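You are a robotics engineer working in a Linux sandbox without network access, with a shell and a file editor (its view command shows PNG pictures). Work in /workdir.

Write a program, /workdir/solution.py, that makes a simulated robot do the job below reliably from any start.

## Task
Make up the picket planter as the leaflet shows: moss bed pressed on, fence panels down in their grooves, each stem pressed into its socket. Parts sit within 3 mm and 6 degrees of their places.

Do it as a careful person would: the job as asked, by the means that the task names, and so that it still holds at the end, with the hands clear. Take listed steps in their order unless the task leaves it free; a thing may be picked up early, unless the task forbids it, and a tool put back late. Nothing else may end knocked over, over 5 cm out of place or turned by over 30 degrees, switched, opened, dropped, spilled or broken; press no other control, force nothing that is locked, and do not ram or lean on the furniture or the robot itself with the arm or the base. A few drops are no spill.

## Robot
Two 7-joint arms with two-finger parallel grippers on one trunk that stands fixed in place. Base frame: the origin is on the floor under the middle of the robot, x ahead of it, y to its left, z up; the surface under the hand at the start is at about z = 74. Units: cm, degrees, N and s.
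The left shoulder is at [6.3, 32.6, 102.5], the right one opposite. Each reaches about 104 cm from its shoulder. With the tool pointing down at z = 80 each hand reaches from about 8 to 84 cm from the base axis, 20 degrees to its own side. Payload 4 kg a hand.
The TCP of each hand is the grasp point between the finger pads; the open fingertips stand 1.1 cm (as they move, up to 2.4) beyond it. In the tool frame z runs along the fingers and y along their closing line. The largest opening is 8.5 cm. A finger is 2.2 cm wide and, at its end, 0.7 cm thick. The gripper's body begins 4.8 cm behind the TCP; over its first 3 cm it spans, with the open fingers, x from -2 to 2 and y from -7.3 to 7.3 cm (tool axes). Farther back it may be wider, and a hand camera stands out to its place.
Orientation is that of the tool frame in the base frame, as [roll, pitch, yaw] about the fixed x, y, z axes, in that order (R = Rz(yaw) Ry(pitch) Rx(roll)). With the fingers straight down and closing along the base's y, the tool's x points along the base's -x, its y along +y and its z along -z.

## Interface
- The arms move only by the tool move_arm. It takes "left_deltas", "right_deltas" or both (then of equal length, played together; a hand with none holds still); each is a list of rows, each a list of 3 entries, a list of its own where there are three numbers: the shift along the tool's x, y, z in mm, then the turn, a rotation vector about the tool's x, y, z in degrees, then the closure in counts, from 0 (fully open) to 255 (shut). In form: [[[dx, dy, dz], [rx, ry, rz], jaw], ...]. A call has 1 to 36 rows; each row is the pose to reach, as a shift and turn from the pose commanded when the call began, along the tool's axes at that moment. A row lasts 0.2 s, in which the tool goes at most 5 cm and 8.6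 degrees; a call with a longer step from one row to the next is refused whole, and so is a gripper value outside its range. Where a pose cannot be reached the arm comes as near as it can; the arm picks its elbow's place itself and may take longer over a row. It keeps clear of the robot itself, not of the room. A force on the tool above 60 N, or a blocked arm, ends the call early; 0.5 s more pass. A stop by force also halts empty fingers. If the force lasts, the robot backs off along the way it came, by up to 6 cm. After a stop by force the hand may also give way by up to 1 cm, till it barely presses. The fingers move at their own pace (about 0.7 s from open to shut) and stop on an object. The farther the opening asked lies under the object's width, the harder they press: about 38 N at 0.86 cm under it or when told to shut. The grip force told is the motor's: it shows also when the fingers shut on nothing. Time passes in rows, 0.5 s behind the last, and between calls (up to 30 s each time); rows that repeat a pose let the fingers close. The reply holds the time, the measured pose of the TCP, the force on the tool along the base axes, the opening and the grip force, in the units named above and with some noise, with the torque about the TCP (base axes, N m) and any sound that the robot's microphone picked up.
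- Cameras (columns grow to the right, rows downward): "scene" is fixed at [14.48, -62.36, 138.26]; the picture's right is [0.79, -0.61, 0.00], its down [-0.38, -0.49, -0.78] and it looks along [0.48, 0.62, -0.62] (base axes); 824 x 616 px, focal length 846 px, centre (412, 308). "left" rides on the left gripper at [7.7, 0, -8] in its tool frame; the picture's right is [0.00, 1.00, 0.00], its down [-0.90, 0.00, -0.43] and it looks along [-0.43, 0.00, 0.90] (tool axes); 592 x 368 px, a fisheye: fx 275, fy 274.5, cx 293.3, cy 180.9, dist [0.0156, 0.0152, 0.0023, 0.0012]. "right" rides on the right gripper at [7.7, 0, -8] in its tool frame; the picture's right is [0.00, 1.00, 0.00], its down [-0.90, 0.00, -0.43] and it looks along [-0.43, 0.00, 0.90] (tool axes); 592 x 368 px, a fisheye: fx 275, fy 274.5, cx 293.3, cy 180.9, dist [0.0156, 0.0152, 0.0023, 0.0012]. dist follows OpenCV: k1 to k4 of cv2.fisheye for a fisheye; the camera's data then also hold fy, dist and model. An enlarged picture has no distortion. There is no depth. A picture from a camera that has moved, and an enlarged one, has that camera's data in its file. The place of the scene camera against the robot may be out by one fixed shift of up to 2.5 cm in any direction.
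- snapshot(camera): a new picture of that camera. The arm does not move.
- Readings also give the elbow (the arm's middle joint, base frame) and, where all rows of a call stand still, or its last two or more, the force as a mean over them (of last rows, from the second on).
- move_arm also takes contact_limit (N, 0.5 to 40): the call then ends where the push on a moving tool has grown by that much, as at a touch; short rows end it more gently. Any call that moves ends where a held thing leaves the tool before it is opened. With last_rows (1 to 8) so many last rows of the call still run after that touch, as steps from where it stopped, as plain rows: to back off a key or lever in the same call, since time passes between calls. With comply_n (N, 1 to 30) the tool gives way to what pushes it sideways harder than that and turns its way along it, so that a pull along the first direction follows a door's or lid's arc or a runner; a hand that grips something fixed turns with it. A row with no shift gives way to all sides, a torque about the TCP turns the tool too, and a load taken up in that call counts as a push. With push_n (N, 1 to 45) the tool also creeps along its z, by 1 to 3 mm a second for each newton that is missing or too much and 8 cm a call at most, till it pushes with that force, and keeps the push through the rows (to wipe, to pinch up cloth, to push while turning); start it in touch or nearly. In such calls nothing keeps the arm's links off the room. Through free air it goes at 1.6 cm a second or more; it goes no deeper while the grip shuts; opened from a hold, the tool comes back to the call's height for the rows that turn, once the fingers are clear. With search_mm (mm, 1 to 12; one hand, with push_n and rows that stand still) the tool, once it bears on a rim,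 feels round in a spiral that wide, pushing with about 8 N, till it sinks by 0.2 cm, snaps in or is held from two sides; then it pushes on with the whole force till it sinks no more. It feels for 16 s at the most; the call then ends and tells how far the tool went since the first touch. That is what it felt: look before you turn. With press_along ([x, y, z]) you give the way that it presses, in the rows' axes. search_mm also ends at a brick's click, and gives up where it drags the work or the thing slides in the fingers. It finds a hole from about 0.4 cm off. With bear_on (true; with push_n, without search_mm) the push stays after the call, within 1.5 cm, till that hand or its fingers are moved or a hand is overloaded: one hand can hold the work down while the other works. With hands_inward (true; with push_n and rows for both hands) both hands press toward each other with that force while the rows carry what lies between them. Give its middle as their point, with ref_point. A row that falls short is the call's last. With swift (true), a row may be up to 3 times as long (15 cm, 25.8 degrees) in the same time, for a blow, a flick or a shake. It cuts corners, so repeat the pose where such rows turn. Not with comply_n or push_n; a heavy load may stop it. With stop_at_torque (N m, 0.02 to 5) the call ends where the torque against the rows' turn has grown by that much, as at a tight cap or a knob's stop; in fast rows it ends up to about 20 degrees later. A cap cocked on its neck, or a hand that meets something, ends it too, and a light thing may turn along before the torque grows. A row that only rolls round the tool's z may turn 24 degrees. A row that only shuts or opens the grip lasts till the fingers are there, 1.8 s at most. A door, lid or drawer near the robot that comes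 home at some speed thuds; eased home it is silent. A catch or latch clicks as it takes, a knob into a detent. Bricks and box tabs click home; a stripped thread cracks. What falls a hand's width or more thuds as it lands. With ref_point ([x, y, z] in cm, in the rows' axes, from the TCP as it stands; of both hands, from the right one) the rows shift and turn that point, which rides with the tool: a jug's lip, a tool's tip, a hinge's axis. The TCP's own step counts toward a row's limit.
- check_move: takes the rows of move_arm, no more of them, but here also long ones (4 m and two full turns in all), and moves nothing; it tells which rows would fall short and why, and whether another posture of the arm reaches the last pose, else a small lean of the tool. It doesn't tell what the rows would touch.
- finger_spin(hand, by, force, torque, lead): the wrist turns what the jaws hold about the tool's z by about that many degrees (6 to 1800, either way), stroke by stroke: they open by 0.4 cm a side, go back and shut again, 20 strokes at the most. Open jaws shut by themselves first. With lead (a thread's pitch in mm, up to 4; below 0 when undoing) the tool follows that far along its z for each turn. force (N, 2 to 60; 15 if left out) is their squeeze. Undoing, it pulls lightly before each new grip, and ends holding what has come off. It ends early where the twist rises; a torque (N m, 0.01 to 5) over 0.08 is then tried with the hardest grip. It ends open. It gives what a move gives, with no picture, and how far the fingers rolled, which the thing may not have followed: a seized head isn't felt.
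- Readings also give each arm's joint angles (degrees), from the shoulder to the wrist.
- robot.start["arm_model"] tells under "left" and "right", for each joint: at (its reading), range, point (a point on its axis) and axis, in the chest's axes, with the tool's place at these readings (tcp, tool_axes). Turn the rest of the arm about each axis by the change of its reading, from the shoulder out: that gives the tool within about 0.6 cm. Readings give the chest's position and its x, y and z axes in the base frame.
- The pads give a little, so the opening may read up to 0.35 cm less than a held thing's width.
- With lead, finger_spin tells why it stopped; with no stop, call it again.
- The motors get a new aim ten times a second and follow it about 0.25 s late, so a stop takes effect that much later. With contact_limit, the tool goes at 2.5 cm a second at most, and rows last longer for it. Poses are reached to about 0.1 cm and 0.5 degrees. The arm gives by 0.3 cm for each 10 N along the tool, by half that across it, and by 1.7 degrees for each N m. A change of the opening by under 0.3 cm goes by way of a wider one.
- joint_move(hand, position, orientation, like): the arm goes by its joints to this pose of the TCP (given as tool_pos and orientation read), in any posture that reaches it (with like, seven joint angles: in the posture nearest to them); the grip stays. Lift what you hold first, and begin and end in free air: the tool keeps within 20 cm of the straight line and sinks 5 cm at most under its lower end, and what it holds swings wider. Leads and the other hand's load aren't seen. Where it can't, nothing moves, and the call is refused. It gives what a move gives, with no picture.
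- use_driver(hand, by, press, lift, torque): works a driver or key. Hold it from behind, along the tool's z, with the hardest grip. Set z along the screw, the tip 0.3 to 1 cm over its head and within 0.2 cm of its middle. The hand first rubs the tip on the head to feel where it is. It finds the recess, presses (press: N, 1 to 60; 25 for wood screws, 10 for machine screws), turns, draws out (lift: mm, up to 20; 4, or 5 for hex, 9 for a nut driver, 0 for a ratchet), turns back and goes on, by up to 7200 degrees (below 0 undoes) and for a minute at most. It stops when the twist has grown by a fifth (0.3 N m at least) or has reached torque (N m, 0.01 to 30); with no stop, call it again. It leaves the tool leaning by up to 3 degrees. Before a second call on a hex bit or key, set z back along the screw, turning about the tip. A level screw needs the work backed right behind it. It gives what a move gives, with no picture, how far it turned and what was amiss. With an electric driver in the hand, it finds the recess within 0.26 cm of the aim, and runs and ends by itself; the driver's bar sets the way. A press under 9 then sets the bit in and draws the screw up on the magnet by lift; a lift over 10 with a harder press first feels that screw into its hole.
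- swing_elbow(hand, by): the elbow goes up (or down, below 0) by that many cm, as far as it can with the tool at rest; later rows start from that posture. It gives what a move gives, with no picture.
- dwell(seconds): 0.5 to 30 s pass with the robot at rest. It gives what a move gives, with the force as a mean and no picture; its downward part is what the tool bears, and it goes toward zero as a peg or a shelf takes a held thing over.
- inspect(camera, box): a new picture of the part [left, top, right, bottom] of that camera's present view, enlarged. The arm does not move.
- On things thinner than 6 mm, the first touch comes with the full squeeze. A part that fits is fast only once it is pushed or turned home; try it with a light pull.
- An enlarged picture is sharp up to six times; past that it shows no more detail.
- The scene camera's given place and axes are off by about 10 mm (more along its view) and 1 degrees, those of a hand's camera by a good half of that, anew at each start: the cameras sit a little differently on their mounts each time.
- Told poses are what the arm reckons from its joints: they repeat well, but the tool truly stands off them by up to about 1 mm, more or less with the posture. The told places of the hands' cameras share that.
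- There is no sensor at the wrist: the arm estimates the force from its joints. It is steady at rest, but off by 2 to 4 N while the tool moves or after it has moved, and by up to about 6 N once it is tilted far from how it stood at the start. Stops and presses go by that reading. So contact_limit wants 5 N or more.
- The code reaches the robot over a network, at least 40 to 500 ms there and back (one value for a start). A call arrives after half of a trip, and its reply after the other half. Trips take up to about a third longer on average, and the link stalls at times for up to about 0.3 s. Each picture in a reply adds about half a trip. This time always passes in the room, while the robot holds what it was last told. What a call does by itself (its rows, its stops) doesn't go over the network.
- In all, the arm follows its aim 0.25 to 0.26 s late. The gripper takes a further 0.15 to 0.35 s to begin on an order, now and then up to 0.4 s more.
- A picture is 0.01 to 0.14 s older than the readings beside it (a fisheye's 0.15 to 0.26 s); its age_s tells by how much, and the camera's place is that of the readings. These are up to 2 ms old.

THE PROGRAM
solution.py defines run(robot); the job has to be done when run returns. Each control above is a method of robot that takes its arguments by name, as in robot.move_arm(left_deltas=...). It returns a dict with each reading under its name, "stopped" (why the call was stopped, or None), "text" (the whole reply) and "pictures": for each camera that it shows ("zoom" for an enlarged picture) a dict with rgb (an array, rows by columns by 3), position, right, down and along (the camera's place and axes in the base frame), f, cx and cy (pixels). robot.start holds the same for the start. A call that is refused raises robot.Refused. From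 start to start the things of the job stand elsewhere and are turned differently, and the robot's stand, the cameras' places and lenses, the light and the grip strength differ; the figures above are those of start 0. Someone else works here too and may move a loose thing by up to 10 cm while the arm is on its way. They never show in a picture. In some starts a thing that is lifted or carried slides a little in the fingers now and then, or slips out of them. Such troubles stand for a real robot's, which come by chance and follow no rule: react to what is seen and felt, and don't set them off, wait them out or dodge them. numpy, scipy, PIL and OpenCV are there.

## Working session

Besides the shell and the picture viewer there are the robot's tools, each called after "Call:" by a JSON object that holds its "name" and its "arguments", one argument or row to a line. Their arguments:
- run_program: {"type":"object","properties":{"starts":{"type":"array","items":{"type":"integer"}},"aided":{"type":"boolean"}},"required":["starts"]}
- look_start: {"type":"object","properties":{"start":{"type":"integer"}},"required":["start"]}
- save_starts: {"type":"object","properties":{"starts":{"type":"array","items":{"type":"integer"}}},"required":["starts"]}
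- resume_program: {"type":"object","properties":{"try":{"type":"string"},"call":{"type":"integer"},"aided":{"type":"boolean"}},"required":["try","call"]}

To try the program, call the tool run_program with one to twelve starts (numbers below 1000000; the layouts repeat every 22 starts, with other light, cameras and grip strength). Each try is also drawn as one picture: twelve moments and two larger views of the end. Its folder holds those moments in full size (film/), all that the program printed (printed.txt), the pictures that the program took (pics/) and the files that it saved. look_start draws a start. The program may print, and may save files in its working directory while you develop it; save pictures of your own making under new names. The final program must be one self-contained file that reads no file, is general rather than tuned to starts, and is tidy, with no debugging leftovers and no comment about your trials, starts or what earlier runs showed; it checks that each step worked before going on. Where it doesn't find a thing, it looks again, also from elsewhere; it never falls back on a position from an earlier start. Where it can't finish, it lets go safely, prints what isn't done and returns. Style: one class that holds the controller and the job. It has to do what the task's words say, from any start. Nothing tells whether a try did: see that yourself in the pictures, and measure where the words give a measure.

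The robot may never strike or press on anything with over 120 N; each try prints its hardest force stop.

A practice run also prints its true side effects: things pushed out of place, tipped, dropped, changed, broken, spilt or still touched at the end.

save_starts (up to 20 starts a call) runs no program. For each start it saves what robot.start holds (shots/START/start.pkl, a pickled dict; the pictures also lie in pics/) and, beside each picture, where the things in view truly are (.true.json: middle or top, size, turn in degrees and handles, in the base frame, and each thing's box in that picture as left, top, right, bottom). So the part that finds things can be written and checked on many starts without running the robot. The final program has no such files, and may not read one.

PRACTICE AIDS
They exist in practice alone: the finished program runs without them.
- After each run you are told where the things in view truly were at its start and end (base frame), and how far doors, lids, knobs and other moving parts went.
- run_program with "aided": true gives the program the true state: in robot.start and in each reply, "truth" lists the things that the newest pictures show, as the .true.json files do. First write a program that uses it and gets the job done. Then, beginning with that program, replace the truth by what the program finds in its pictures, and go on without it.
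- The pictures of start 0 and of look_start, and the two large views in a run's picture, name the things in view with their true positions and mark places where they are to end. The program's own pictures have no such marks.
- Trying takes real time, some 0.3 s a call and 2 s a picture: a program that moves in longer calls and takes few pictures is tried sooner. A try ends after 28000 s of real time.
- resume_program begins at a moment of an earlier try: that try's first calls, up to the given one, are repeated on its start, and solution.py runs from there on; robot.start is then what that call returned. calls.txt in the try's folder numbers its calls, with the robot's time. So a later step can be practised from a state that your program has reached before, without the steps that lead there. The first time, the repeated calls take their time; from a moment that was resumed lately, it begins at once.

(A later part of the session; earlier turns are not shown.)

View /workdir/v/a.png

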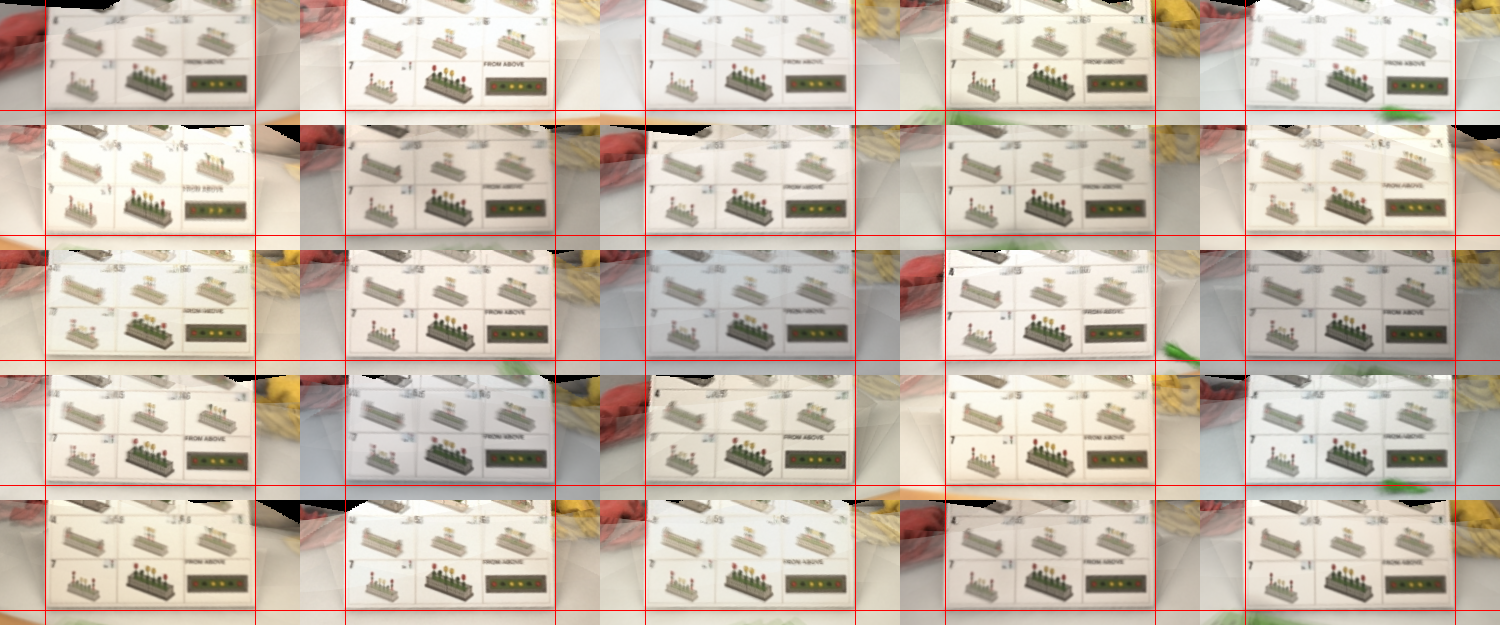

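```bash
cd /workdir && wc -l src/*.py && cat src/head.py src/geo.py src/body.py
```

```text
   79 src/body.py
   78 src/dbg.py
  152 src/find.py
  175 src/geo.py
   20 src/head.py
  651 src/job.py
  138 src/parts.py
  101 src/pic.py
 1394 total
"""Make up the picket planter: moss bed, fence panels, tulips and grass tufts.

The hand cameras are calibrated on the planter base and find the parts. One hand sets each part while
the other watches, so the part is measured against the base before it goes in and after.
Units are cm and degrees; poses are 4 x 4 matrices.
"""
from functools import cache
from itertools import product
from types import SimpleNamespace

import cv2
import numpy as np
from numpy.linalg import inv, norm
from scipy import ndimage
from scipy.sparse.csgraph import dijkstra
from scipy.spatial import ConvexHull
from scipy.spatial.transform import Rotation

cv2.setNumThreads(1)

# ---------------------------------------------------------------- geometry

X, Y, Z = np.eye(3)


def unit(v):
    return v / (norm(v, axis=-1, keepdims=True) + 1e-12)


def turn_of(pose):
    """Rotation vector of a pose."""
    return Rotation.from_matrix(pose[..., :3, :3]).as_rotvec(degrees=True)


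def sin(degrees):
    return np.sin(np.radians(degrees))


def cos(degrees):
    return np.cos(np.radians(degrees))


def frame(place=(0, 0, 0), axes=np.eye(3)):
    pose = np.eye(4)
    pose[:3, :3], pose[:3, 3] = axes, place
    return pose


def shift(x=0.0, y=0.0, z=0.0):
    return frame((x, y, z))


def turn(x=0.0, y=0.0, z=0.0):
    return frame(axes=cv2.Rodrigues(np.radians([x, y, z], dtype=float))[0])


def nudge(six):
    return shift(*six[:3]) @ turn(*six[3:])


def nudges(sixes):
    poses = np.tile(np.eye(4), (len(sixes), 1, 1))
    poses[:, :3, :3], poses[:, :3, 3] = Rotation.from_rotvec(sixes[:, 3:], degrees=True).as_matrix(), sixes[:, :3]
    return poses


def nudge_about(point, six):
    return shift(*point) @ nudge(six) @ shift(*-point)


def towards(place, z, x):
    """Pose at a place with the given z axis and its x axis as near to x as can be."""
    z = unit(np.asarray(z, float))
    y = unit(np.cross(z, x))
    return frame(place, np.c_[np.cross(y, z), y, z])


def carry(pose, points):
    return np.asarray(points, float) @ pose[:3, :3].T + pose[:3, 3]


def apart(a, b):
    """Distance and angle between two poses."""
    return norm(a[:3, 3] - b[:3, 3]), norm(turn_of(inv(a) @ b))


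def between(poses, step=4.0):
    """Poses along straight lines through the given ones, a row of move_arm apart, without the first."""
    path = []
    for a, b in zip(poses, poses[1:]):
        distance, angle = apart(a, b)
        count = int(max(distance / step, angle / 8)) + 1
        change = np.r_[(inv(a) @ b)[:3, 3], turn_of(inv(a) @ b)]
        path += [a @ nudge(change * k / count) for k in range(1, count + 1)]


def block(x, y, z):
    """A cuboid given by its spans, as the matrix that maps the cube from -1 to 1 onto it."""
    spans = np.array([x, y, z], float)
    return frame(spans.mean(1), np.diag(abs(spans[:, 1] - spans[:, 0]) / 2))


def about(half):
    return -half, half


def corners(blocks):
    cube = np.array(list(product((-1, 1), (-1, 1), (-1, 1), (1,))))
    return (cube @ np.swapaxes(blocks, -1, -2))[..., :3].reshape(-1, 3)


def grown(blocks, margin):
    sizes = norm(blocks[:, :3, :3], axis=1)
    return blocks * np.c_[1 + margin / sizes, np.ones(len(blocks))][:, None]


def gaps(moving, fixed, enough=2.5):
    """For each set of moving blocks, how far it is at least from all fixed blocks, up to enough."""
    def separation(axes, a, b):
        reach = abs(axes @ a[..., :3, :3]).sum(-1) + abs(axes @ b[..., :3, :3]).sum(-1)
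        return (abs(axes @ (a - b)[..., :3, 3:])[..., 0] - reach).max(-1)

    def sides(blocks):
        return unit(np.swapaxes(blocks[..., :3, :3], -1, -2))

    result = np.full(len(moving), enough)
    which, i, k = np.nonzero(separation(sides(fixed), moving[:, :, None], fixed) < enough)
    a, b = moving[which, i], fixed[k]
    across = unit(np.cross(sides(a)[:, :, None], sides(b)[:, None])).reshape(-1, 9, 3)
    np.minimum.at(result, which, separation(np.concatenate([sides(a), sides(b), across], 1), a, b))
    return result


def screened(points, eye, blocks):
    """Which points have one of the blocks between them and the eye."""
    inverse = inv(blocks)[:, :3]
    start = inverse[..., :3] @ (points + 0.25 * unit(eye - points)).T + inverse[..., 3:]
    rate = (inverse @ np.r_[eye, 1])[..., None] - start + 1e-9
    a, b = (-1 - start) / rate, (1 - start) / rate
    return (np.minimum(a, b).max(1).clip(0) < np.maximum(a, b).min(1).clip(None, 1)).any(0)


def ring(radius, z, centre=(0, 0), sides=20):
    a = np.arange(sides) * 2 * np.pi / sides
    return np.c_[centre[0] + radius * np.cos(a), centre[1] + radius * np.sin(a), np.full(sides, z)]


def lathe(profile, centre=(0, 0), sides=20):
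    return np.vstack([ring(radius, z, centre, sides) for radius, z in profile])


def slab(half_x, half_y, height, radius, bevel):
    """Corner points of a cuboid with rounded upright edges."""
    profile = [(radius - bevel, 0), (radius, bevel), (radius, height - bevel), (radius - bevel, height)]
    return np.vstack([lathe(profile, centre, 12) for centre in product(about(half_x - radius), about(half_y - radius))])


def shape(solids, step, marks=()):
    """Edge samples of a body made of convex solids and of outlines drawn on its faces."""
    edges, planes = [], []
    for owner, points in enumerate(solids):
        hull = ConvexHull(points)
        normals = hull.equations[:, :3]
        planes.append(np.unique(hull.equations.round(5), axis=0))
        for i, k in product(range(len(normals)), range(3)):
            j = hull.neighbors[i, k]
            if j > i and normals[i] @ normals[j] < 0.9999:
                edges.append((*points[np.delete(hull.simplices[i], k)], normals[i], normals[j], owner))
    for outline, normal in marks:
        for a, b in zip(outline, np.roll(outline, 1, axis=0)):
            out = normal + 0.01 * unit(np.cross(normal, b - a))
            edges.append((a, b, out, out, -1))
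    rows = []
    for a, b, n1, n2, owner in edges:
        count = max(1, round(norm(b - a) / step))
        rows += [(a + (b - a) * (k + 0.5) / count, unit(b - a), n1, n2, owner) for k in range(count)]
    columns = zip(("points", "tangent", "n1", "n2", "owner"), map(np.array, zip(*rows)))
    return SimpleNamespace(**dict(columns), planes=planes)


def outline_seen(body, eye):
    """Numbers of the body's edge samples that show from the eye."""
    sight = unit(eye - body.points)
    a, b = (body.n1 * sight).sum(1), (body.n2 * sight).sum(1)
    pick = np.flatnonzero((a * b < 0) | ((body.owner < 0) & (a > 0.2)))
    for owner, faces in enumerate(body.planes):
        depth = body.points[pick] @ faces[:, :3].T + faces[:, 3] - 0.02
        rate = (eye - body.points[pick]) @ faces[:, :3].T + 1e-9
        enter = np.where(rate < 0, -depth / rate, 0).max(1).clip(0)
        leave = np.where(rate > 0, -depth / rate, 1).min(1).clip(None, 1)
        pick = pick[(enter >= leave) | np.isin(body.owner[pick], (owner, -1))]
    return pick


# ---------------------------------------------------------------- the robot

SIDE = {"left": 1, "right": -1}
OTHER = {"left": "right", "right": "left"}
UPPER_ARM, FOREARM, WRIST = 42.08, 31.44, 30.95
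JOINT_LIMITS = np.array([175, 126, 175, 145, 175, 117, 175])
DOWN = turn(x=180)
SHUT, WIDE = 0.0, 8.5
CAMERA = towards((7.7, 0, -8), (-0.4311, 0, 0.9023), Y)
HOUSING = [block(about(3.75), about(3.75), (-13, -8.5)), block(about(4.7), about(4.7), (-36, -13)),
           block((5.6, 9.8), about(1.6), (-12.5, -8.0)), block((-6, -3.5), about(2), (-11.7, -7.8)),
           block((0, 8.5), about(4.5), (-19, -13))]


def fingertip(opening):
    """How far the fingers end beyond the TCP."""
    return np.sqrt(5.7 ** 2 - (opening / 2 - 0.5) ** 2) - 3.25


def gripper(opening):
    """Blocks of the hand in the tool's frame: the six of the fingers first."""
    tip, half = fingertip(opening), opening / 2
    spans = [(1.1, (half, half + 0.7), (tip - 3.75, tip)), (1.1, (half + 0.7, half + 1.35), (tip - 3.75, tip - 0.4)),
             (1.6, (half, half + 2.4), (tip - 6.3, tip - 3.75))]
    fingers = [block(about(x), side * np.array(y), z) for x, y, z in spans for side in (-1, 1)]
    return np.array(fingers + [block(about(2), about(6.2 + 0.13 * opening), (-10, tip - 6.3))] + HOUSING)


def pad_marks(y, z):
    """The light side faces of the finger pads."""
    face = np.array([(1.1, y[0], z[0]), (1.1, y[1], z[0]), (1.1, y[1], z[1]), (1.1, y[0], z[1])])
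    return shape([], 0.1, [(face, X), ((face * [1, -1, 1])[::-1], X)])


PADS = {SHUT: pad_marks((0.095, 0.568), (-1.365, 2.053)), WIDE: pad_marks((4.441, 4.95), (-2.668, 0.759))}


def wrist_of(poses):
    return poses[..., :3, 3] - WRIST * poses[..., :3, 2]


def postures(hand, shoulder, poses):
    """For each tool pose: joint angles with the elbow up, their margin to limits and dead points, and the elbow's place."""
    def bend(direction):
        about_z, about_y = np.arctan2(direction[..., 1], direction[..., 0]), np.arccos(direction[..., 2].clip(-1, 1))
        rotation = Rotation.from_euler("ZY", np.c_[about_z.ravel(), about_y.ravel()]).as_matrix()
        return about_z, about_y, np.swapaxes(rotation.reshape(*about_z.shape, 3, 3), -1, -2)

    side, swivel = SIDE[hand], np.radians(np.arange(-10, 66, 15))[:, None]
    wrist = (wrist_of(poses) - shoulder)[:, None]
    span, ahead = norm(wrist, axis=-1, keepdims=True), unit(wrist)
    up = unit(Z - ahead * ahead[..., 2:])
    along = (UPPER_ARM ** 2 - FOREARM ** 2 + span ** 2) / (2 * span)
    out = np.cos(swivel) * up + np.sin(swivel) * side * np.cross(up, ahead)
    elbow = along * ahead + np.sqrt((UPPER_ARM ** 2 - along ** 2).clip(0)) * out
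    q1, q2, upper = bend(unit(elbow))
    q3, q4, lower = bend((upper @ unit(wrist - elbow)[..., None])[..., 0])
    tool = lower @ upper @ poses[:, None, :3, :3]
    q5, q6, _ = bend(tool[..., 2])
    q7 = np.arctan2(-tool[..., 2, 1], tool[..., 2, 0])
    angles = np.degrees(np.stack([-side * q1, q2, side * q3, q4, side * q5, q6, side * q7], -1))
    margin = np.minimum(JOINT_LIMITS - abs(angles), 40).min(-1)
    lean = np.degrees(np.arccos(ahead[..., 2]) - np.arccos((along[..., 0] / UPPER_ARM).clip(-1, 1)))
    margin = np.minimum(np.min([margin, 1.5 * (angles[..., 3] - 12), 2 * angles[..., 5]], 0), 2 * lean)
    margin = np.where(span[..., 0] < UPPER_ARM + FOREARM, margin, -20)
    best = np.arange(len(poses)), (margin - 9 * abs(swivel[:, 0] - 0.6)).argmax(1)
    return angles[best], margin[best], shoulder + elbow[best]


def limb(a, b):
    return towards(a, b - a, (1, 0.01, 0)) @ block(about(5), about(5), (-3, norm(b - a) + 3))


def pinch(tip, tilt, width, opening, cost, heading=0, firm=True):
    """A grip: the tool's pose in the part's frame, with the fingers' ends at tip and leaning about their closing line."""
    tool = turn(z=heading) @ shift(*tip) @ turn(y=tilt) @ DOWN @ shift(z=-fingertip(width))
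    return SimpleNamespace(tool=tool, width=width, opening=opening, cost=cost, firm=firm)
```

```bash
cd /workdir && cat src/pic.py src/parts.py
```

```text
# ---------------------------------------------------------------- pictures

def pixels(view, points):
    """Pixel places of points given in the camera's frame."""
    x, y, z = np.moveaxis(points, -1, 0)
    if view.dist is None:
        scale = 1 / np.maximum(z, 1e-3)
    else:
        radius = np.hypot(x, y) + 1e-9
        angle = np.arctan2(radius, z).clip(0, 1.6)
        scale = angle * np.polyval(np.r_[view.dist[::-1], 1].astype(angle.dtype), angle ** 2) / radius
    return np.stack([view.f * x * scale + view.cx, view.fy * y * scale + view.cy], -1)


def sample(image, uv, border=cv2.BORDER_REPLICATE):
    uv = uv.astype(np.float32)
    return cv2.remap(image, uv[..., 0], uv[..., 1], cv2.INTER_LINEAR, borderMode=border)


def as_view(picture, **more):
    return SimpleNamespace(rgb=picture["rgb"].astype(np.float32), f=picture["f"], fy=picture.get("fy", picture["f"]),
                           cx=picture["cx"], cy=picture["cy"], dist=picture.get("dist"), colours={}, **more)


def match_edges(view, body, pose, reach, cue, covers):
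    """Pair a body's visible edges with edges in the picture, up to reach (cm) away.

    pose is the body's in the camera's frame, and so are the blocks that may cover it. cue turns colours
    into a value that is high on the body; without it any change of colour counts.
    """
    pick = outline_seen(body, inv(pose)[:3, 3])
    pick = pick[~screened(carry(pose, body.points[pick]), np.zeros(3), covers)]
    points = body.points[pick]
    uv = pixels(view, carry(pose, points))
    along = pixels(view, carry(pose, points + 0.01 * body.tangent[pick])) - uv
    outward = pixels(view, carry(pose, points + 0.01 * (body.n1 + body.n2)[pick])) - uv
    per_cm = view.f / norm(carry(pose, points), axis=1)
    keep = ((uv > 4) & (uv < np.array(view.rgb.shape[1::-1]) - 5)).all(1) & (norm(along, axis=1) > 0.003 * per_cm)
    if keep.sum() < 6:
        return None
    along = unit(along[keep])
    normal = along[:, ::-1] * [1, -1]
    normal *= np.where((normal * outward[keep]).sum(1) < 0, -1, 1)[:, None]
    uv, span = uv[keep], max(3.0, reach * np.median(per_cm[keep]))
    offsets = np.arange(-int(2 * span) - 4, int(2 * span) + 5) / 2
    grid = uv[:, None] + offsets[:, None] * normal[:, None]
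    profile = np.mean([sample(view.rgb, grid + k * along[:, None]) for k in (-1.5, -0.5, 0.5, 1.5)], 0)
    if cue:
        slope = -ndimage.gaussian_filter1d(cue(profile), 2, axis=1, order=1)
    else:
        slope = norm(ndimage.gaussian_filter1d(profile, 2, axis=1, order=1), axis=2)
    peaks = (slope[:, 1:-1] >= slope[:, :-2]) & (slope[:, 1:-1] > slope[:, 2:]) & (abs(offsets[1:-1]) <= span)
    score = np.where(peaks, slope[:, 1:-1] * np.exp(-(offsets[1:-1] / span) ** 2), 0)
    best, rows = score.argmax(1) + 1, np.arange(len(uv))
    low, top, high = (slope[rows, best + k] for k in (-1, 0, 1))
    found = offsets[best] + 0.25 * (low - high) / np.minimum(low - 2 * top + high, -1e-6)
    weight = np.where(score.max(1) > 0, np.clip(top / 3 - 0.25, 0, 1), 0)
    return SimpleNamespace(points=points[keep], normal=normal, weight=weight, span=span, per_cm=np.median(per_cm[keep]),
                           target=(normal * uv).sum(1) + np.where(weight > 0, found, 0))


def misfit(view, pairs, pose):
    return (pixels(view, carry(pose, pairs.points)) * pairs.normal).sum(1) - pairs.target


def fit(sights, start, spread, reaches):
    """Adjust parameters till the bodies' edges lie on those in the pictures.

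    A sight is (view, body, place, cue, covers); place(parameters) is the body's pose in the camera's
    frame. spread is how far each parameter may be from start. Gives the parameters and, for each
    sight, the share of its edges that agree (nan where none can be seen).
    """
    start, spread = np.asarray(start, float), np.asarray(spread, float)
    now, shares = start.copy(), np.full(len(sights), np.nan)
    for reach in reaches:
        used = [(k, view, place, match_edges(view, body, place(now), reach, cue, covers))
                for k, (view, body, place, cue, covers) in enumerate(sights)]
        used = [entry for entry in used if entry[3]]
        if not used:
            break

        def errors(values):
            return np.concatenate([misfit(view, pairs, place(values)) for _, view, place, pairs in used])

        error = errors(now)
        slopes = np.array([(errors(now + 1e-3 * row) - error) / 1e-3 for row in np.diag(spread)]).T
        trust = np.concatenate([pairs.weight for *_, pairs in used])
        width = np.concatenate([np.full(len(pairs.weight), pairs.span) for *_, pairs in used])
        step = np.zeros(len(now))
        for narrow in (1, 0.5, 0.5, 0.25, 0.25, 0.15, 0.15, 0.15):
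            weight = trust / (1 + ((error + slopes @ step) / np.maximum(narrow * width, 0.7)) ** 2) ** 2
            normal = slopes.T @ (weight[:, None] * slopes) + 4 * np.eye(len(now))
            step = np.linalg.solve(normal, -slopes.T @ (weight * error) - 4 * (now - start) / spread)
        now = now + step * spread
        shares[:] = np.nan
        for k, view, place, pairs in used:
            near = abs(misfit(view, pairs, place(now))) < max(1.2, 0.05 * pairs.per_cm)
            shares[k] = np.mean(near & (pairs.weight > 0.3))
    return now, shares


# ---------------------------------------------------------------- the kit

BASE, BED, LONG, SHORT = "planter base", "moss bed", "long panel", "short panel"
YELLOW, RED, TUFT = "yellow tulip", "red tulip", "grass tuft"
TABLE, BOARD = 74.0, 1.2
PLATE, POST_X, POST_Y, POST_TOP = 1.6, 3.6, 15.2, 6.6
BED_HEIGHT, PANEL_HEIGHT, PIN, COLLAR = 3.4, 6.0, 1.4, 0.63
SOCKETS = 4.7 * (np.arange(6) - 2.5)
LEAFLET_LEAN = 27
HALF_TURNS = np.array([turn(), turn(z=180)])
ANY_TURN = np.array([turn(z=angle) for angle in range(0, 360, 15)])
FLAT_PLAY, ROUND_PLAY = (0.5, 0.05, 0.5, 0.1, 6, 0.5), (0.5, 0.1, 0.5, 2, 6, 2)


def greyness(rgb):
    return 300 * rgb[..., 2] / (rgb[..., 0] + rgb[..., 2] + 10)


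def greenness(rgb):
    return 150 * (rgb[..., 1] - np.maximum(rgb[..., 0], rgb[..., 2])) / (rgb.mean(-1) + 20)


def filling(solids, step):
    """Points that fill convex solids."""
    points = []
    for solid in solids:
        low, size = solid.min(0), np.ptp(solid, axis=0)
        grid = np.array(list(product(*[(np.arange(n) + 0.5) / n for n in np.ceil(size / step)]))) * size + low
        faces = ConvexHull(solid).equations
        points.append(grid[(grid @ faces[:, :3].T + faces[:, 3] < 0).all(1)])
    return np.vstack(points)


def base_model():
    blocks, solids = [block(about(4.6), about(16.2), (0, PLATE))], [slab(4.6, 16.2, PLATE, 0.2, 0.1)]
    for x, y in product(about(POST_X), (-POST_Y, 0, POST_Y)):
        span = (y - (0.85 if y >= 0 else 0.42), y + (0.85 if y <= 0 else 0.42))
        blocks.append(block((x - 0.42, x + 0.42), (y - 0.42, y + 0.42), (PLATE, 7.55)))
        solids.append(corners(block((x - 0.42, x + 0.42), span, (PLATE, POST_TOP))))
        solids.append(lathe([(0.26, 6.9), (0.36, 7.25), (0.32, 7.55)], (x, y), 10))
        if y:
            solids.append(corners(block((x - np.sign(x) * 0.85, x), (y - 0.42, y + 0.42), (PLATE, POST_TOP))))
    solids += [lathe([(0.5, PLATE), (0.5, 2.6), (0.3, 3.0)], (0, y), 12) for y in about(9.4)]
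    return SimpleNamespace(body=shape(solids, 0.4), rough=shape(solids[:1], 0.4), cue=greyness, blocks=np.array(blocks),
                           paint={"pale": filling([corners(block(about(4.6), about(16.2), (1.2, PLATE)))], 0.4)},
                           rests=[turn()], turns=HALF_TURNS)


def bed_model():
    solid = slab(2.5, 13.8, BED_HEIGHT, 0.5, 0.05)
    body = shape([solid], 0.3, [(ring(0.65, BED_HEIGHT, (0, y)), Z) for y in SOCKETS])
    grips = [pinch((x, 0, 1 + 1.1 * abs(sin(tilt))), tilt, 5, 6.4, abs(tilt) / 3 + 3 * abs(x) - 10, 90)
             for x in (-6, -3.6, 3.6, 6) for tilt in (-25, 0, 25)]
    return SimpleNamespace(body=body, rough=shape([solid], 0.3), cue=greenness, paint={"green": filling([solid], 0.4)},
                           blocks=block(about(2.5), about(13.8), (0, BED_HEIGHT))[None], rests=[turn()], turns=HALF_TURNS,
                           grips=grips, play=FLAT_PLAY, hover=6.8, entry=1.8, snaps=True)


def panel_model(length, pickets):
    half, pitch = length / 2, 1.2 + (length - 1 - 1.2 * pickets) / (pickets + 1)
    outlines = [[(x - 0.6, 0), (x + 0.6, 0), (x - 0.6, 5.2), (x + 0.6, 5.2), (x, PANEL_HEIGHT)]
                for x in pitch * (np.arange(pickets) - (pickets - 1) / 2)]
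    stile = [(0.5, 0), (0.1, 0), (0, 0.15), (0, 5), (0.5, 5)]
    outlines += [[(side * (half - inward), z) for inward, z in stile] for side in (-1, 1)]
    solids = [np.array([(x, y, z) for x, z in outline for y in about(0.15)]) for outline in outlines]
    solids += [corners(block(about(half - 0.4), about(0.1), (z, z + 0.8))) for z in (0.8, 3.4)]
    body = shape(solids, 0.25)
    grips = [pinch((0, 0, 3.7 + 1.1 * abs(sin(tilt))), tilt, 0.32, 1.8, abs(tilt) / 2) for tilt in (-30, -15, 0, 15, 30)]
    return SimpleNamespace(body=body, rough=body, cue=greyness, paint={"pale": filling(solids, 0.3)},
                           blocks=block(about(half), about(0.15), (0, PANEL_HEIGHT))[None], rests=[turn()], turns=HALF_TURNS,
                           grips=grips, play=FLAT_PLAY, hover=6.9, entry=5.3, snaps=False)


def stem_model(length, colour=None):
    """A tulip of the given colour, or a grass tuft."""
    pin = lathe([(0.22, 0), (0.335, 0.13), (0.335, PIN)])
    if colour:
        head = lathe([(0.5, -3.3), (1.04, -2.9), (1.29, -2.3), (1.3, -1.6), (1.18, -0.8), (0.83, -0.15)]) + length * Z
        green = [pin, lathe([(COLLAR, PIN), (COLLAR, 2.7), (0.45, 3.0)]), lathe([(0.27, 3), (0.27, length - 3.3)])]
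        body, paint = shape([*green, head], 0.12), {"green": filling(green[1:], 0.25), colour: filling([head], 0.25)}
        upper = [block(about(1.1), about(1.1), (3.3, 8)), block(about(1.3), about(1.3), (length - 3.3, length))]
        rests = [shift(z=0.2), shift(-length / 2, 0, 0.55) @ turn(y=86) @ turn(z=180)]
        grips = [pinch((-1.1 * sin(tilt), 0, length - 1.9 - 1.1 * cos(tilt)), tilt, 2.52, 4.2, abs(tilt) / 3)
                 for tilt in (-30, -15, 0, 15, 30, 45, 60, 90)]
    else:
        green = [pin, lathe([(COLLAR, PIN), (COLLAR, 3.0), (0.44, 3.33)]), lathe([(0.45, 3.33), (0.68, 5.2)]),
                 lathe([(0.68, 5.2), (1.3, 8.2)])]
        body, paint = shape(green, 0.1), {"green": filling(green, 0.2)}
        upper = [block(about(1), about(1), (3.3, 6)), block(about(1.5), about(1.5), (6, length))]
        rests = [shift(-5, 0, 0.48) @ turn(y=82) @ turn(z=180)]
        grips = [pinch((np.sign(tilt) * (1.1 * cos(tilt) - depth), 0, 1.52 + 1.1 * abs(sin(tilt))), tilt, 1.27, 3.0,
                       abs(abs(tilt) - 43) / 4 + 30 * (0.8 - depth))
                 for tilt in (-90, -55, 35, 45, 55, 70, 90, 115) for depth in (0.75, 0.45)]
        grips += [pinch((1.1 * abs(cos(tilt)) - depth, 0, z), tilt, width, width + 1.2,
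                        abs(tilt - 90) / 6 + cost - 12 * depth, firm=False)
                  for z, width, cost in ((-0.3, 0.67, 45), (2.3, 1.27, 25), (4.4, 2.0, 33), (7.8, 2.6, 35))
                  for depth in (0.3, 0.45 * width) for tilt in (50, 70, 90, 110, 130)]
    blocks = np.array([block(about(0.33), about(0.33), (0, PIN)), block(about(COLLAR), about(COLLAR), (PIN, 3.3)), *upper])
    return SimpleNamespace(body=body, rough=body, cue=None if colour else greenness, paint=paint, blocks=blocks,
                           rests=rests, turns=ANY_TURN, grips=grips, play=ROUND_PLAY, hover=3.0, entry=1.7, snaps=True)


KIT = {BASE: base_model(), BED: bed_model(), LONG: panel_model(14.3, 8), SHORT: panel_model(6.3, 3),
       YELLOW: stem_model(13.8, "yellow"), RED: stem_model(12.6, "red"), TUFT: stem_model(9.9)}
SEATS = {BED: [shift(z=PLATE)],
         LONG: [shift(x, y, PLATE) @ turn(z=90) for x in (POST_X, -POST_X) for y in about(POST_Y / 2)],
         SHORT: [shift(0, y, PLATE) for y in about(POST_Y)],
         **{kind: [shift(0, y, PLATE + BED_HEIGHT - PIN) for y in about(SOCKETS[socket])]
            for kind, socket in ((YELLOW, 3), (TUFT, 4), (RED, 5))}}
BOARD_TOP = block(about(16), about(44), (-BOARD, 0))



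def new_thing(kind, pose):
    """A thing on the table. seat is set once it sits in the planter, in_hand and grip while it is held."""
    return SimpleNamespace(kind=kind, model=KIT[kind], pose=pose, seat=None, in_hand=None, grip=None)


def middle_of(thing):
    points = corners(thing.model.blocks)
    return carry(thing.pose, (points.min(0) + points.max(0)) / 2)


def misplacement(pose, goal, model):
    """How far the foot of a part is from where it belongs."""
    foot = corners(model.blocks[0])[::2] * (1, 1, 0) * (model.turns is not ANY_TURN)
    return norm(carry(pose, foot) - carry(goal, foot), axis=1).max()


def best_of(ways, count=1):
    return sorted((way for way in ways if way.merit > -np.inf), key=lambda way: -way.merit)[:count]



def ranking(merits, count=6):
    """Numbers of the best of those that are possible."""
    order = np.argsort(-merits)[:count]
    return order[merits[order] > -np.inf]
```

```bash
cd /workdir && cat src/find.py
```

```text
# ---------------------------------------------------------------- searching

def tint_of(rgb):
    """The colour cast of a picture, from its palest parts."""
    pixels = rgb[rgb.max(-1) < 250]
    palest = pixels[pixels.min(1) >= np.percentile(pixels.min(1), 85)]
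    return np.median(palest / palest.mean(1, keepdims=True), 0)


def colour_map(view, colour):
    """How much each pixel has of one of the kit's colours, from 0 to 1."""
    if colour not in view.colours:
        r, g, b = np.moveaxis(view.rgb / view.tint, -1, 0)
        top = np.maximum(r, g) + 8
        value, low, high = {"green": ((g - np.maximum(r, b)) / top, 0.03, 0.15),
                            "red": ((r - 2 * g + b) / top, 0.22, 0.42),
                            "yellow": (np.minimum(2 * g - r - b, 4 * (r - g) + 0.7 * top) / top, 0.2, 0.36),
                            "wood": (np.minimum(r - b, 4 * (r - g)) / top, 0.12, 0.3),
                            "dark": (1 - top / np.median(top), 0.4, 0.7),
                            "pale": ((np.minimum(g, b) + 4) / top, 0.62, 0.82)}[colour]
        view.colours[colour] = ((value - low) / (high - low)).clip(0, 1).astype(np.float32)
    return view.colours[colour]


def silhouette(view, blocks):
    """Mask of the pixels in which the blocks show."""
    mask = np.zeros(view.rgb.shape[:2], np.float32)
    for solid in blocks:
        points = corners(inv(view.camera) @ solid)
        points = np.linspace(points[:, None], points, 7).reshape(-1, 3)
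        points = points[unit(points)[:, 2] > 0.2]
        if len(points) > 2:
            cv2.fillConvexPoly(mask, cv2.convexHull(pixels(view, points).round().astype(np.int32)), 1)
    return mask


def uncovered(view, blocks=()):
    """Mask of the pixels that show neither the hand, nor one of the blocks, nor the lens's dark corners."""
    rows, columns = np.indices(view.rgb.shape[:2])
    lit = (np.hypot(rows - view.cy, columns - view.cx) < 1.08 * view.f) | (view.dist is None)
    return cv2.erode(lit * (1 - silhouette(view, [*view.fingers, *blocks])), np.ones((3, 3)))


def backing(views, masks, model):
    """A function that tells, for poses of a part, how much of it shows in its colours, less how much in others."""
    sizes = np.ptp(corners(model.blocks), axis=0)
    faces = unit(1 / sizes)
    paint = [(points[np.linspace(0, len(points) - 1, 120 // len(model.paint)).astype(int)].astype(np.float32),
              [(2 * colour_map(view, colour) - 1) * mask for view, mask in zip(views, masks)])
             for colour, points in model.paint.items()]

    def merits(poses):
        total = 0
        for number, view in enumerate(views):
            seen = (inv(view.camera) @ poses).astype(np.float32)
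            area = abs(unit(seen[:, None, :3, 3]) @ seen[:, :3, :3])[:, 0] @ faces if model.turns is not ANY_TURN else 1
            for points, votes in paint:
                uv = pixels(view, points @ np.swapaxes(seen[:, :3, :3], 1, 2) + seen[:, None, :3, 3])
                total = total + area * sample(votes[number], uv, cv2.BORDER_CONSTANT).mean(1)
        return total / len(views) / len(paint)

    return merits


def evolve(merits, poses, spread, chance):
    """Improve the best of many poses by chance steps that get ever smaller: the winner and its merit."""
    values = merits(poses)
    for scale, count in zip(np.geomspace(1, 0.08, 20), np.geomspace(200, 15, 20).astype(int)):
        steps = scale * np.array(spread) * chance.standard_normal((count, 12, 6)) * (np.arange(12) > 0)[:, None]
        broods = poses[np.argsort(-values)[:count], None] @ nudges(steps.reshape(-1, 6)).reshape(count, 12, 4, 4)
        values = merits(broods.reshape(-1, 4, 4)).reshape(count, 12)
        poses, values = broods[range(count), values.argmax(1)], values.max(1)
    return poses[values.argmax()], values.max()


def plan_layers(views, centre, half_size, cell, hidden=()):
    """Ground plans: layer(colour, height) tells how the views agree on that colour at that height."""
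    counts = (np.array(half_size) / cell).astype(int)
    grid = np.stack(np.meshgrid(*[np.arange(-n, n + 1) for n in counts], [0], indexing="ij"), -1)[:, :, 0] * cell
    grid = grid + (centre[0], centre[1], 0)
    masks = [uncovered(view, hidden) for view in views]
    floors = [carry(inv(view.camera), grid).astype(np.float32) for view in views]

    @cache
    def layer(colour, height):
        votes = voters = 0
        for view, mask, floor in zip(views, masks, floors):
            uv = pixels(view, floor + np.float32(height * view.camera[2, :3]))
            seen = sample(mask, uv, cv2.BORDER_CONSTANT)
            votes, voters = votes + seen * sample(colour_map(view, colour), uv), voters + seen
        return votes / (voters + 0.08 * len(views))

    return SimpleNamespace(layer=layer, grid=grid, cell=cell)


def scan(plans, paint, poses, allowed=1):
    """Slide a thing's coloured points, in each of the poses, over the ground plans: the best score and the pose there."""
    @cache
    def narrow(colour, level, widest):
        window = np.ones((int(widest / plans.cell) | 1,) * 2)
        return cv2.morphologyEx(plans.layer(colour, 0.8 * level), cv2.MORPH_TOPHAT, window)

    best = 0.0, None
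    for pose in poses:
        score = 0
        for colour, points in paint.items():
            points = carry(pose, points)
            widest = round(min(cv2.minAreaRect(points[:, :2].astype(np.float32))[1]) + 3)
            levels = np.round(points[:, 2] / 0.8)
            cells = np.round(points[:, :2] / plans.cell).astype(int)
            rim = int(np.ceil(0.5 / plans.cell))
            half = abs(cells).max(0) + 3 * rim
            for level in np.unique(levels):
                inside = np.zeros(2 * half + 1, np.float32)
                inside[tuple((cells[levels == level] + half).T)] = 1
                inside = cv2.morphologyEx(inside, cv2.MORPH_CLOSE, np.ones((rim | 1, rim | 1)))
                near, far = (cv2.dilate(inside, np.ones((2 * size + 1,) * 2)) for size in (rim // 2, 3 * rim))
                kernel = (inside / inside.sum() - (far - near) / (far - near).sum()) * np.mean(levels == level)
                score = score + cv2.filter2D(narrow(colour, level, widest), -1, kernel) / len(paint)
        spot = np.unravel_index((score * allowed).argmax(), score.shape)
        if score[spot] > best[0]:
            best = score[spot], shift(*plans.grid[spot]) @ pose
    return best


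def find_leaflet(views, base):
    """The pose of the leaflet's page: the leaning plane on which the views agree about its drawings."""
    def ink(view, blur):
        grey = np.log(view.rgb.mean(-1) + 20)
        detail = cv2.GaussianBlur(grey, (0, 0), 2 * blur) - cv2.GaussianBlur(grey, (0, 0), 5 * blur)
        coloured = cv2.morphologyEx(1 - colour_map(view, "pale"), cv2.MORPH_OPEN, np.ones((11, 11)))
        return np.tanh(8 * detail) * cv2.erode(uncovered(view) * (coloured < 0.5), np.ones((15, 15)))

    def on_page(foot, images):
        page = carry(foot @ turn(y=LEAFLET_LEAN), np.dstack([0 * up, across, up]))
        return np.array([sample(image, pixels(view, carry(inv(view.camera), page)), cv2.BORDER_CONSTANT)
                         for view, image in zip(views, images)])

    def agreement(foot):
        seen = on_page(foot, inks)
        return np.sum(seen.sum(0) ** 2) - np.sum(seen ** 2)

    best = base @ shift(30, 0, -BOARD)
    for blur, slides, swings in ((1.2, range(-10, 11), range(-24, 25, 3)), (0.7, np.linspace(-1, 1, 7), range(-3, 4))):
        inks = [ink(view, blur) for view in views]
        across, up = np.meshgrid(np.arange(-40, 40, 0.6 * blur), np.arange(0.5, 24, 0.6 * blur))
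        best = max((best @ shift(x) @ turn(z=angle) for x, angle in product(slides, swings)), key=agreement)
    dark = on_page(best, [np.maximum(-image, 0) for image in inks]).sum(0)[abs(up[:, 0] - 5.2) < 1.7].sum(0)
    plan_view = across[0, np.convolve(np.sqrt(dark), np.ones(29), "same").argmax()]
    return best @ turn(y=LEAFLET_LEAN) @ shift(y=plan_view + 13.2)
```

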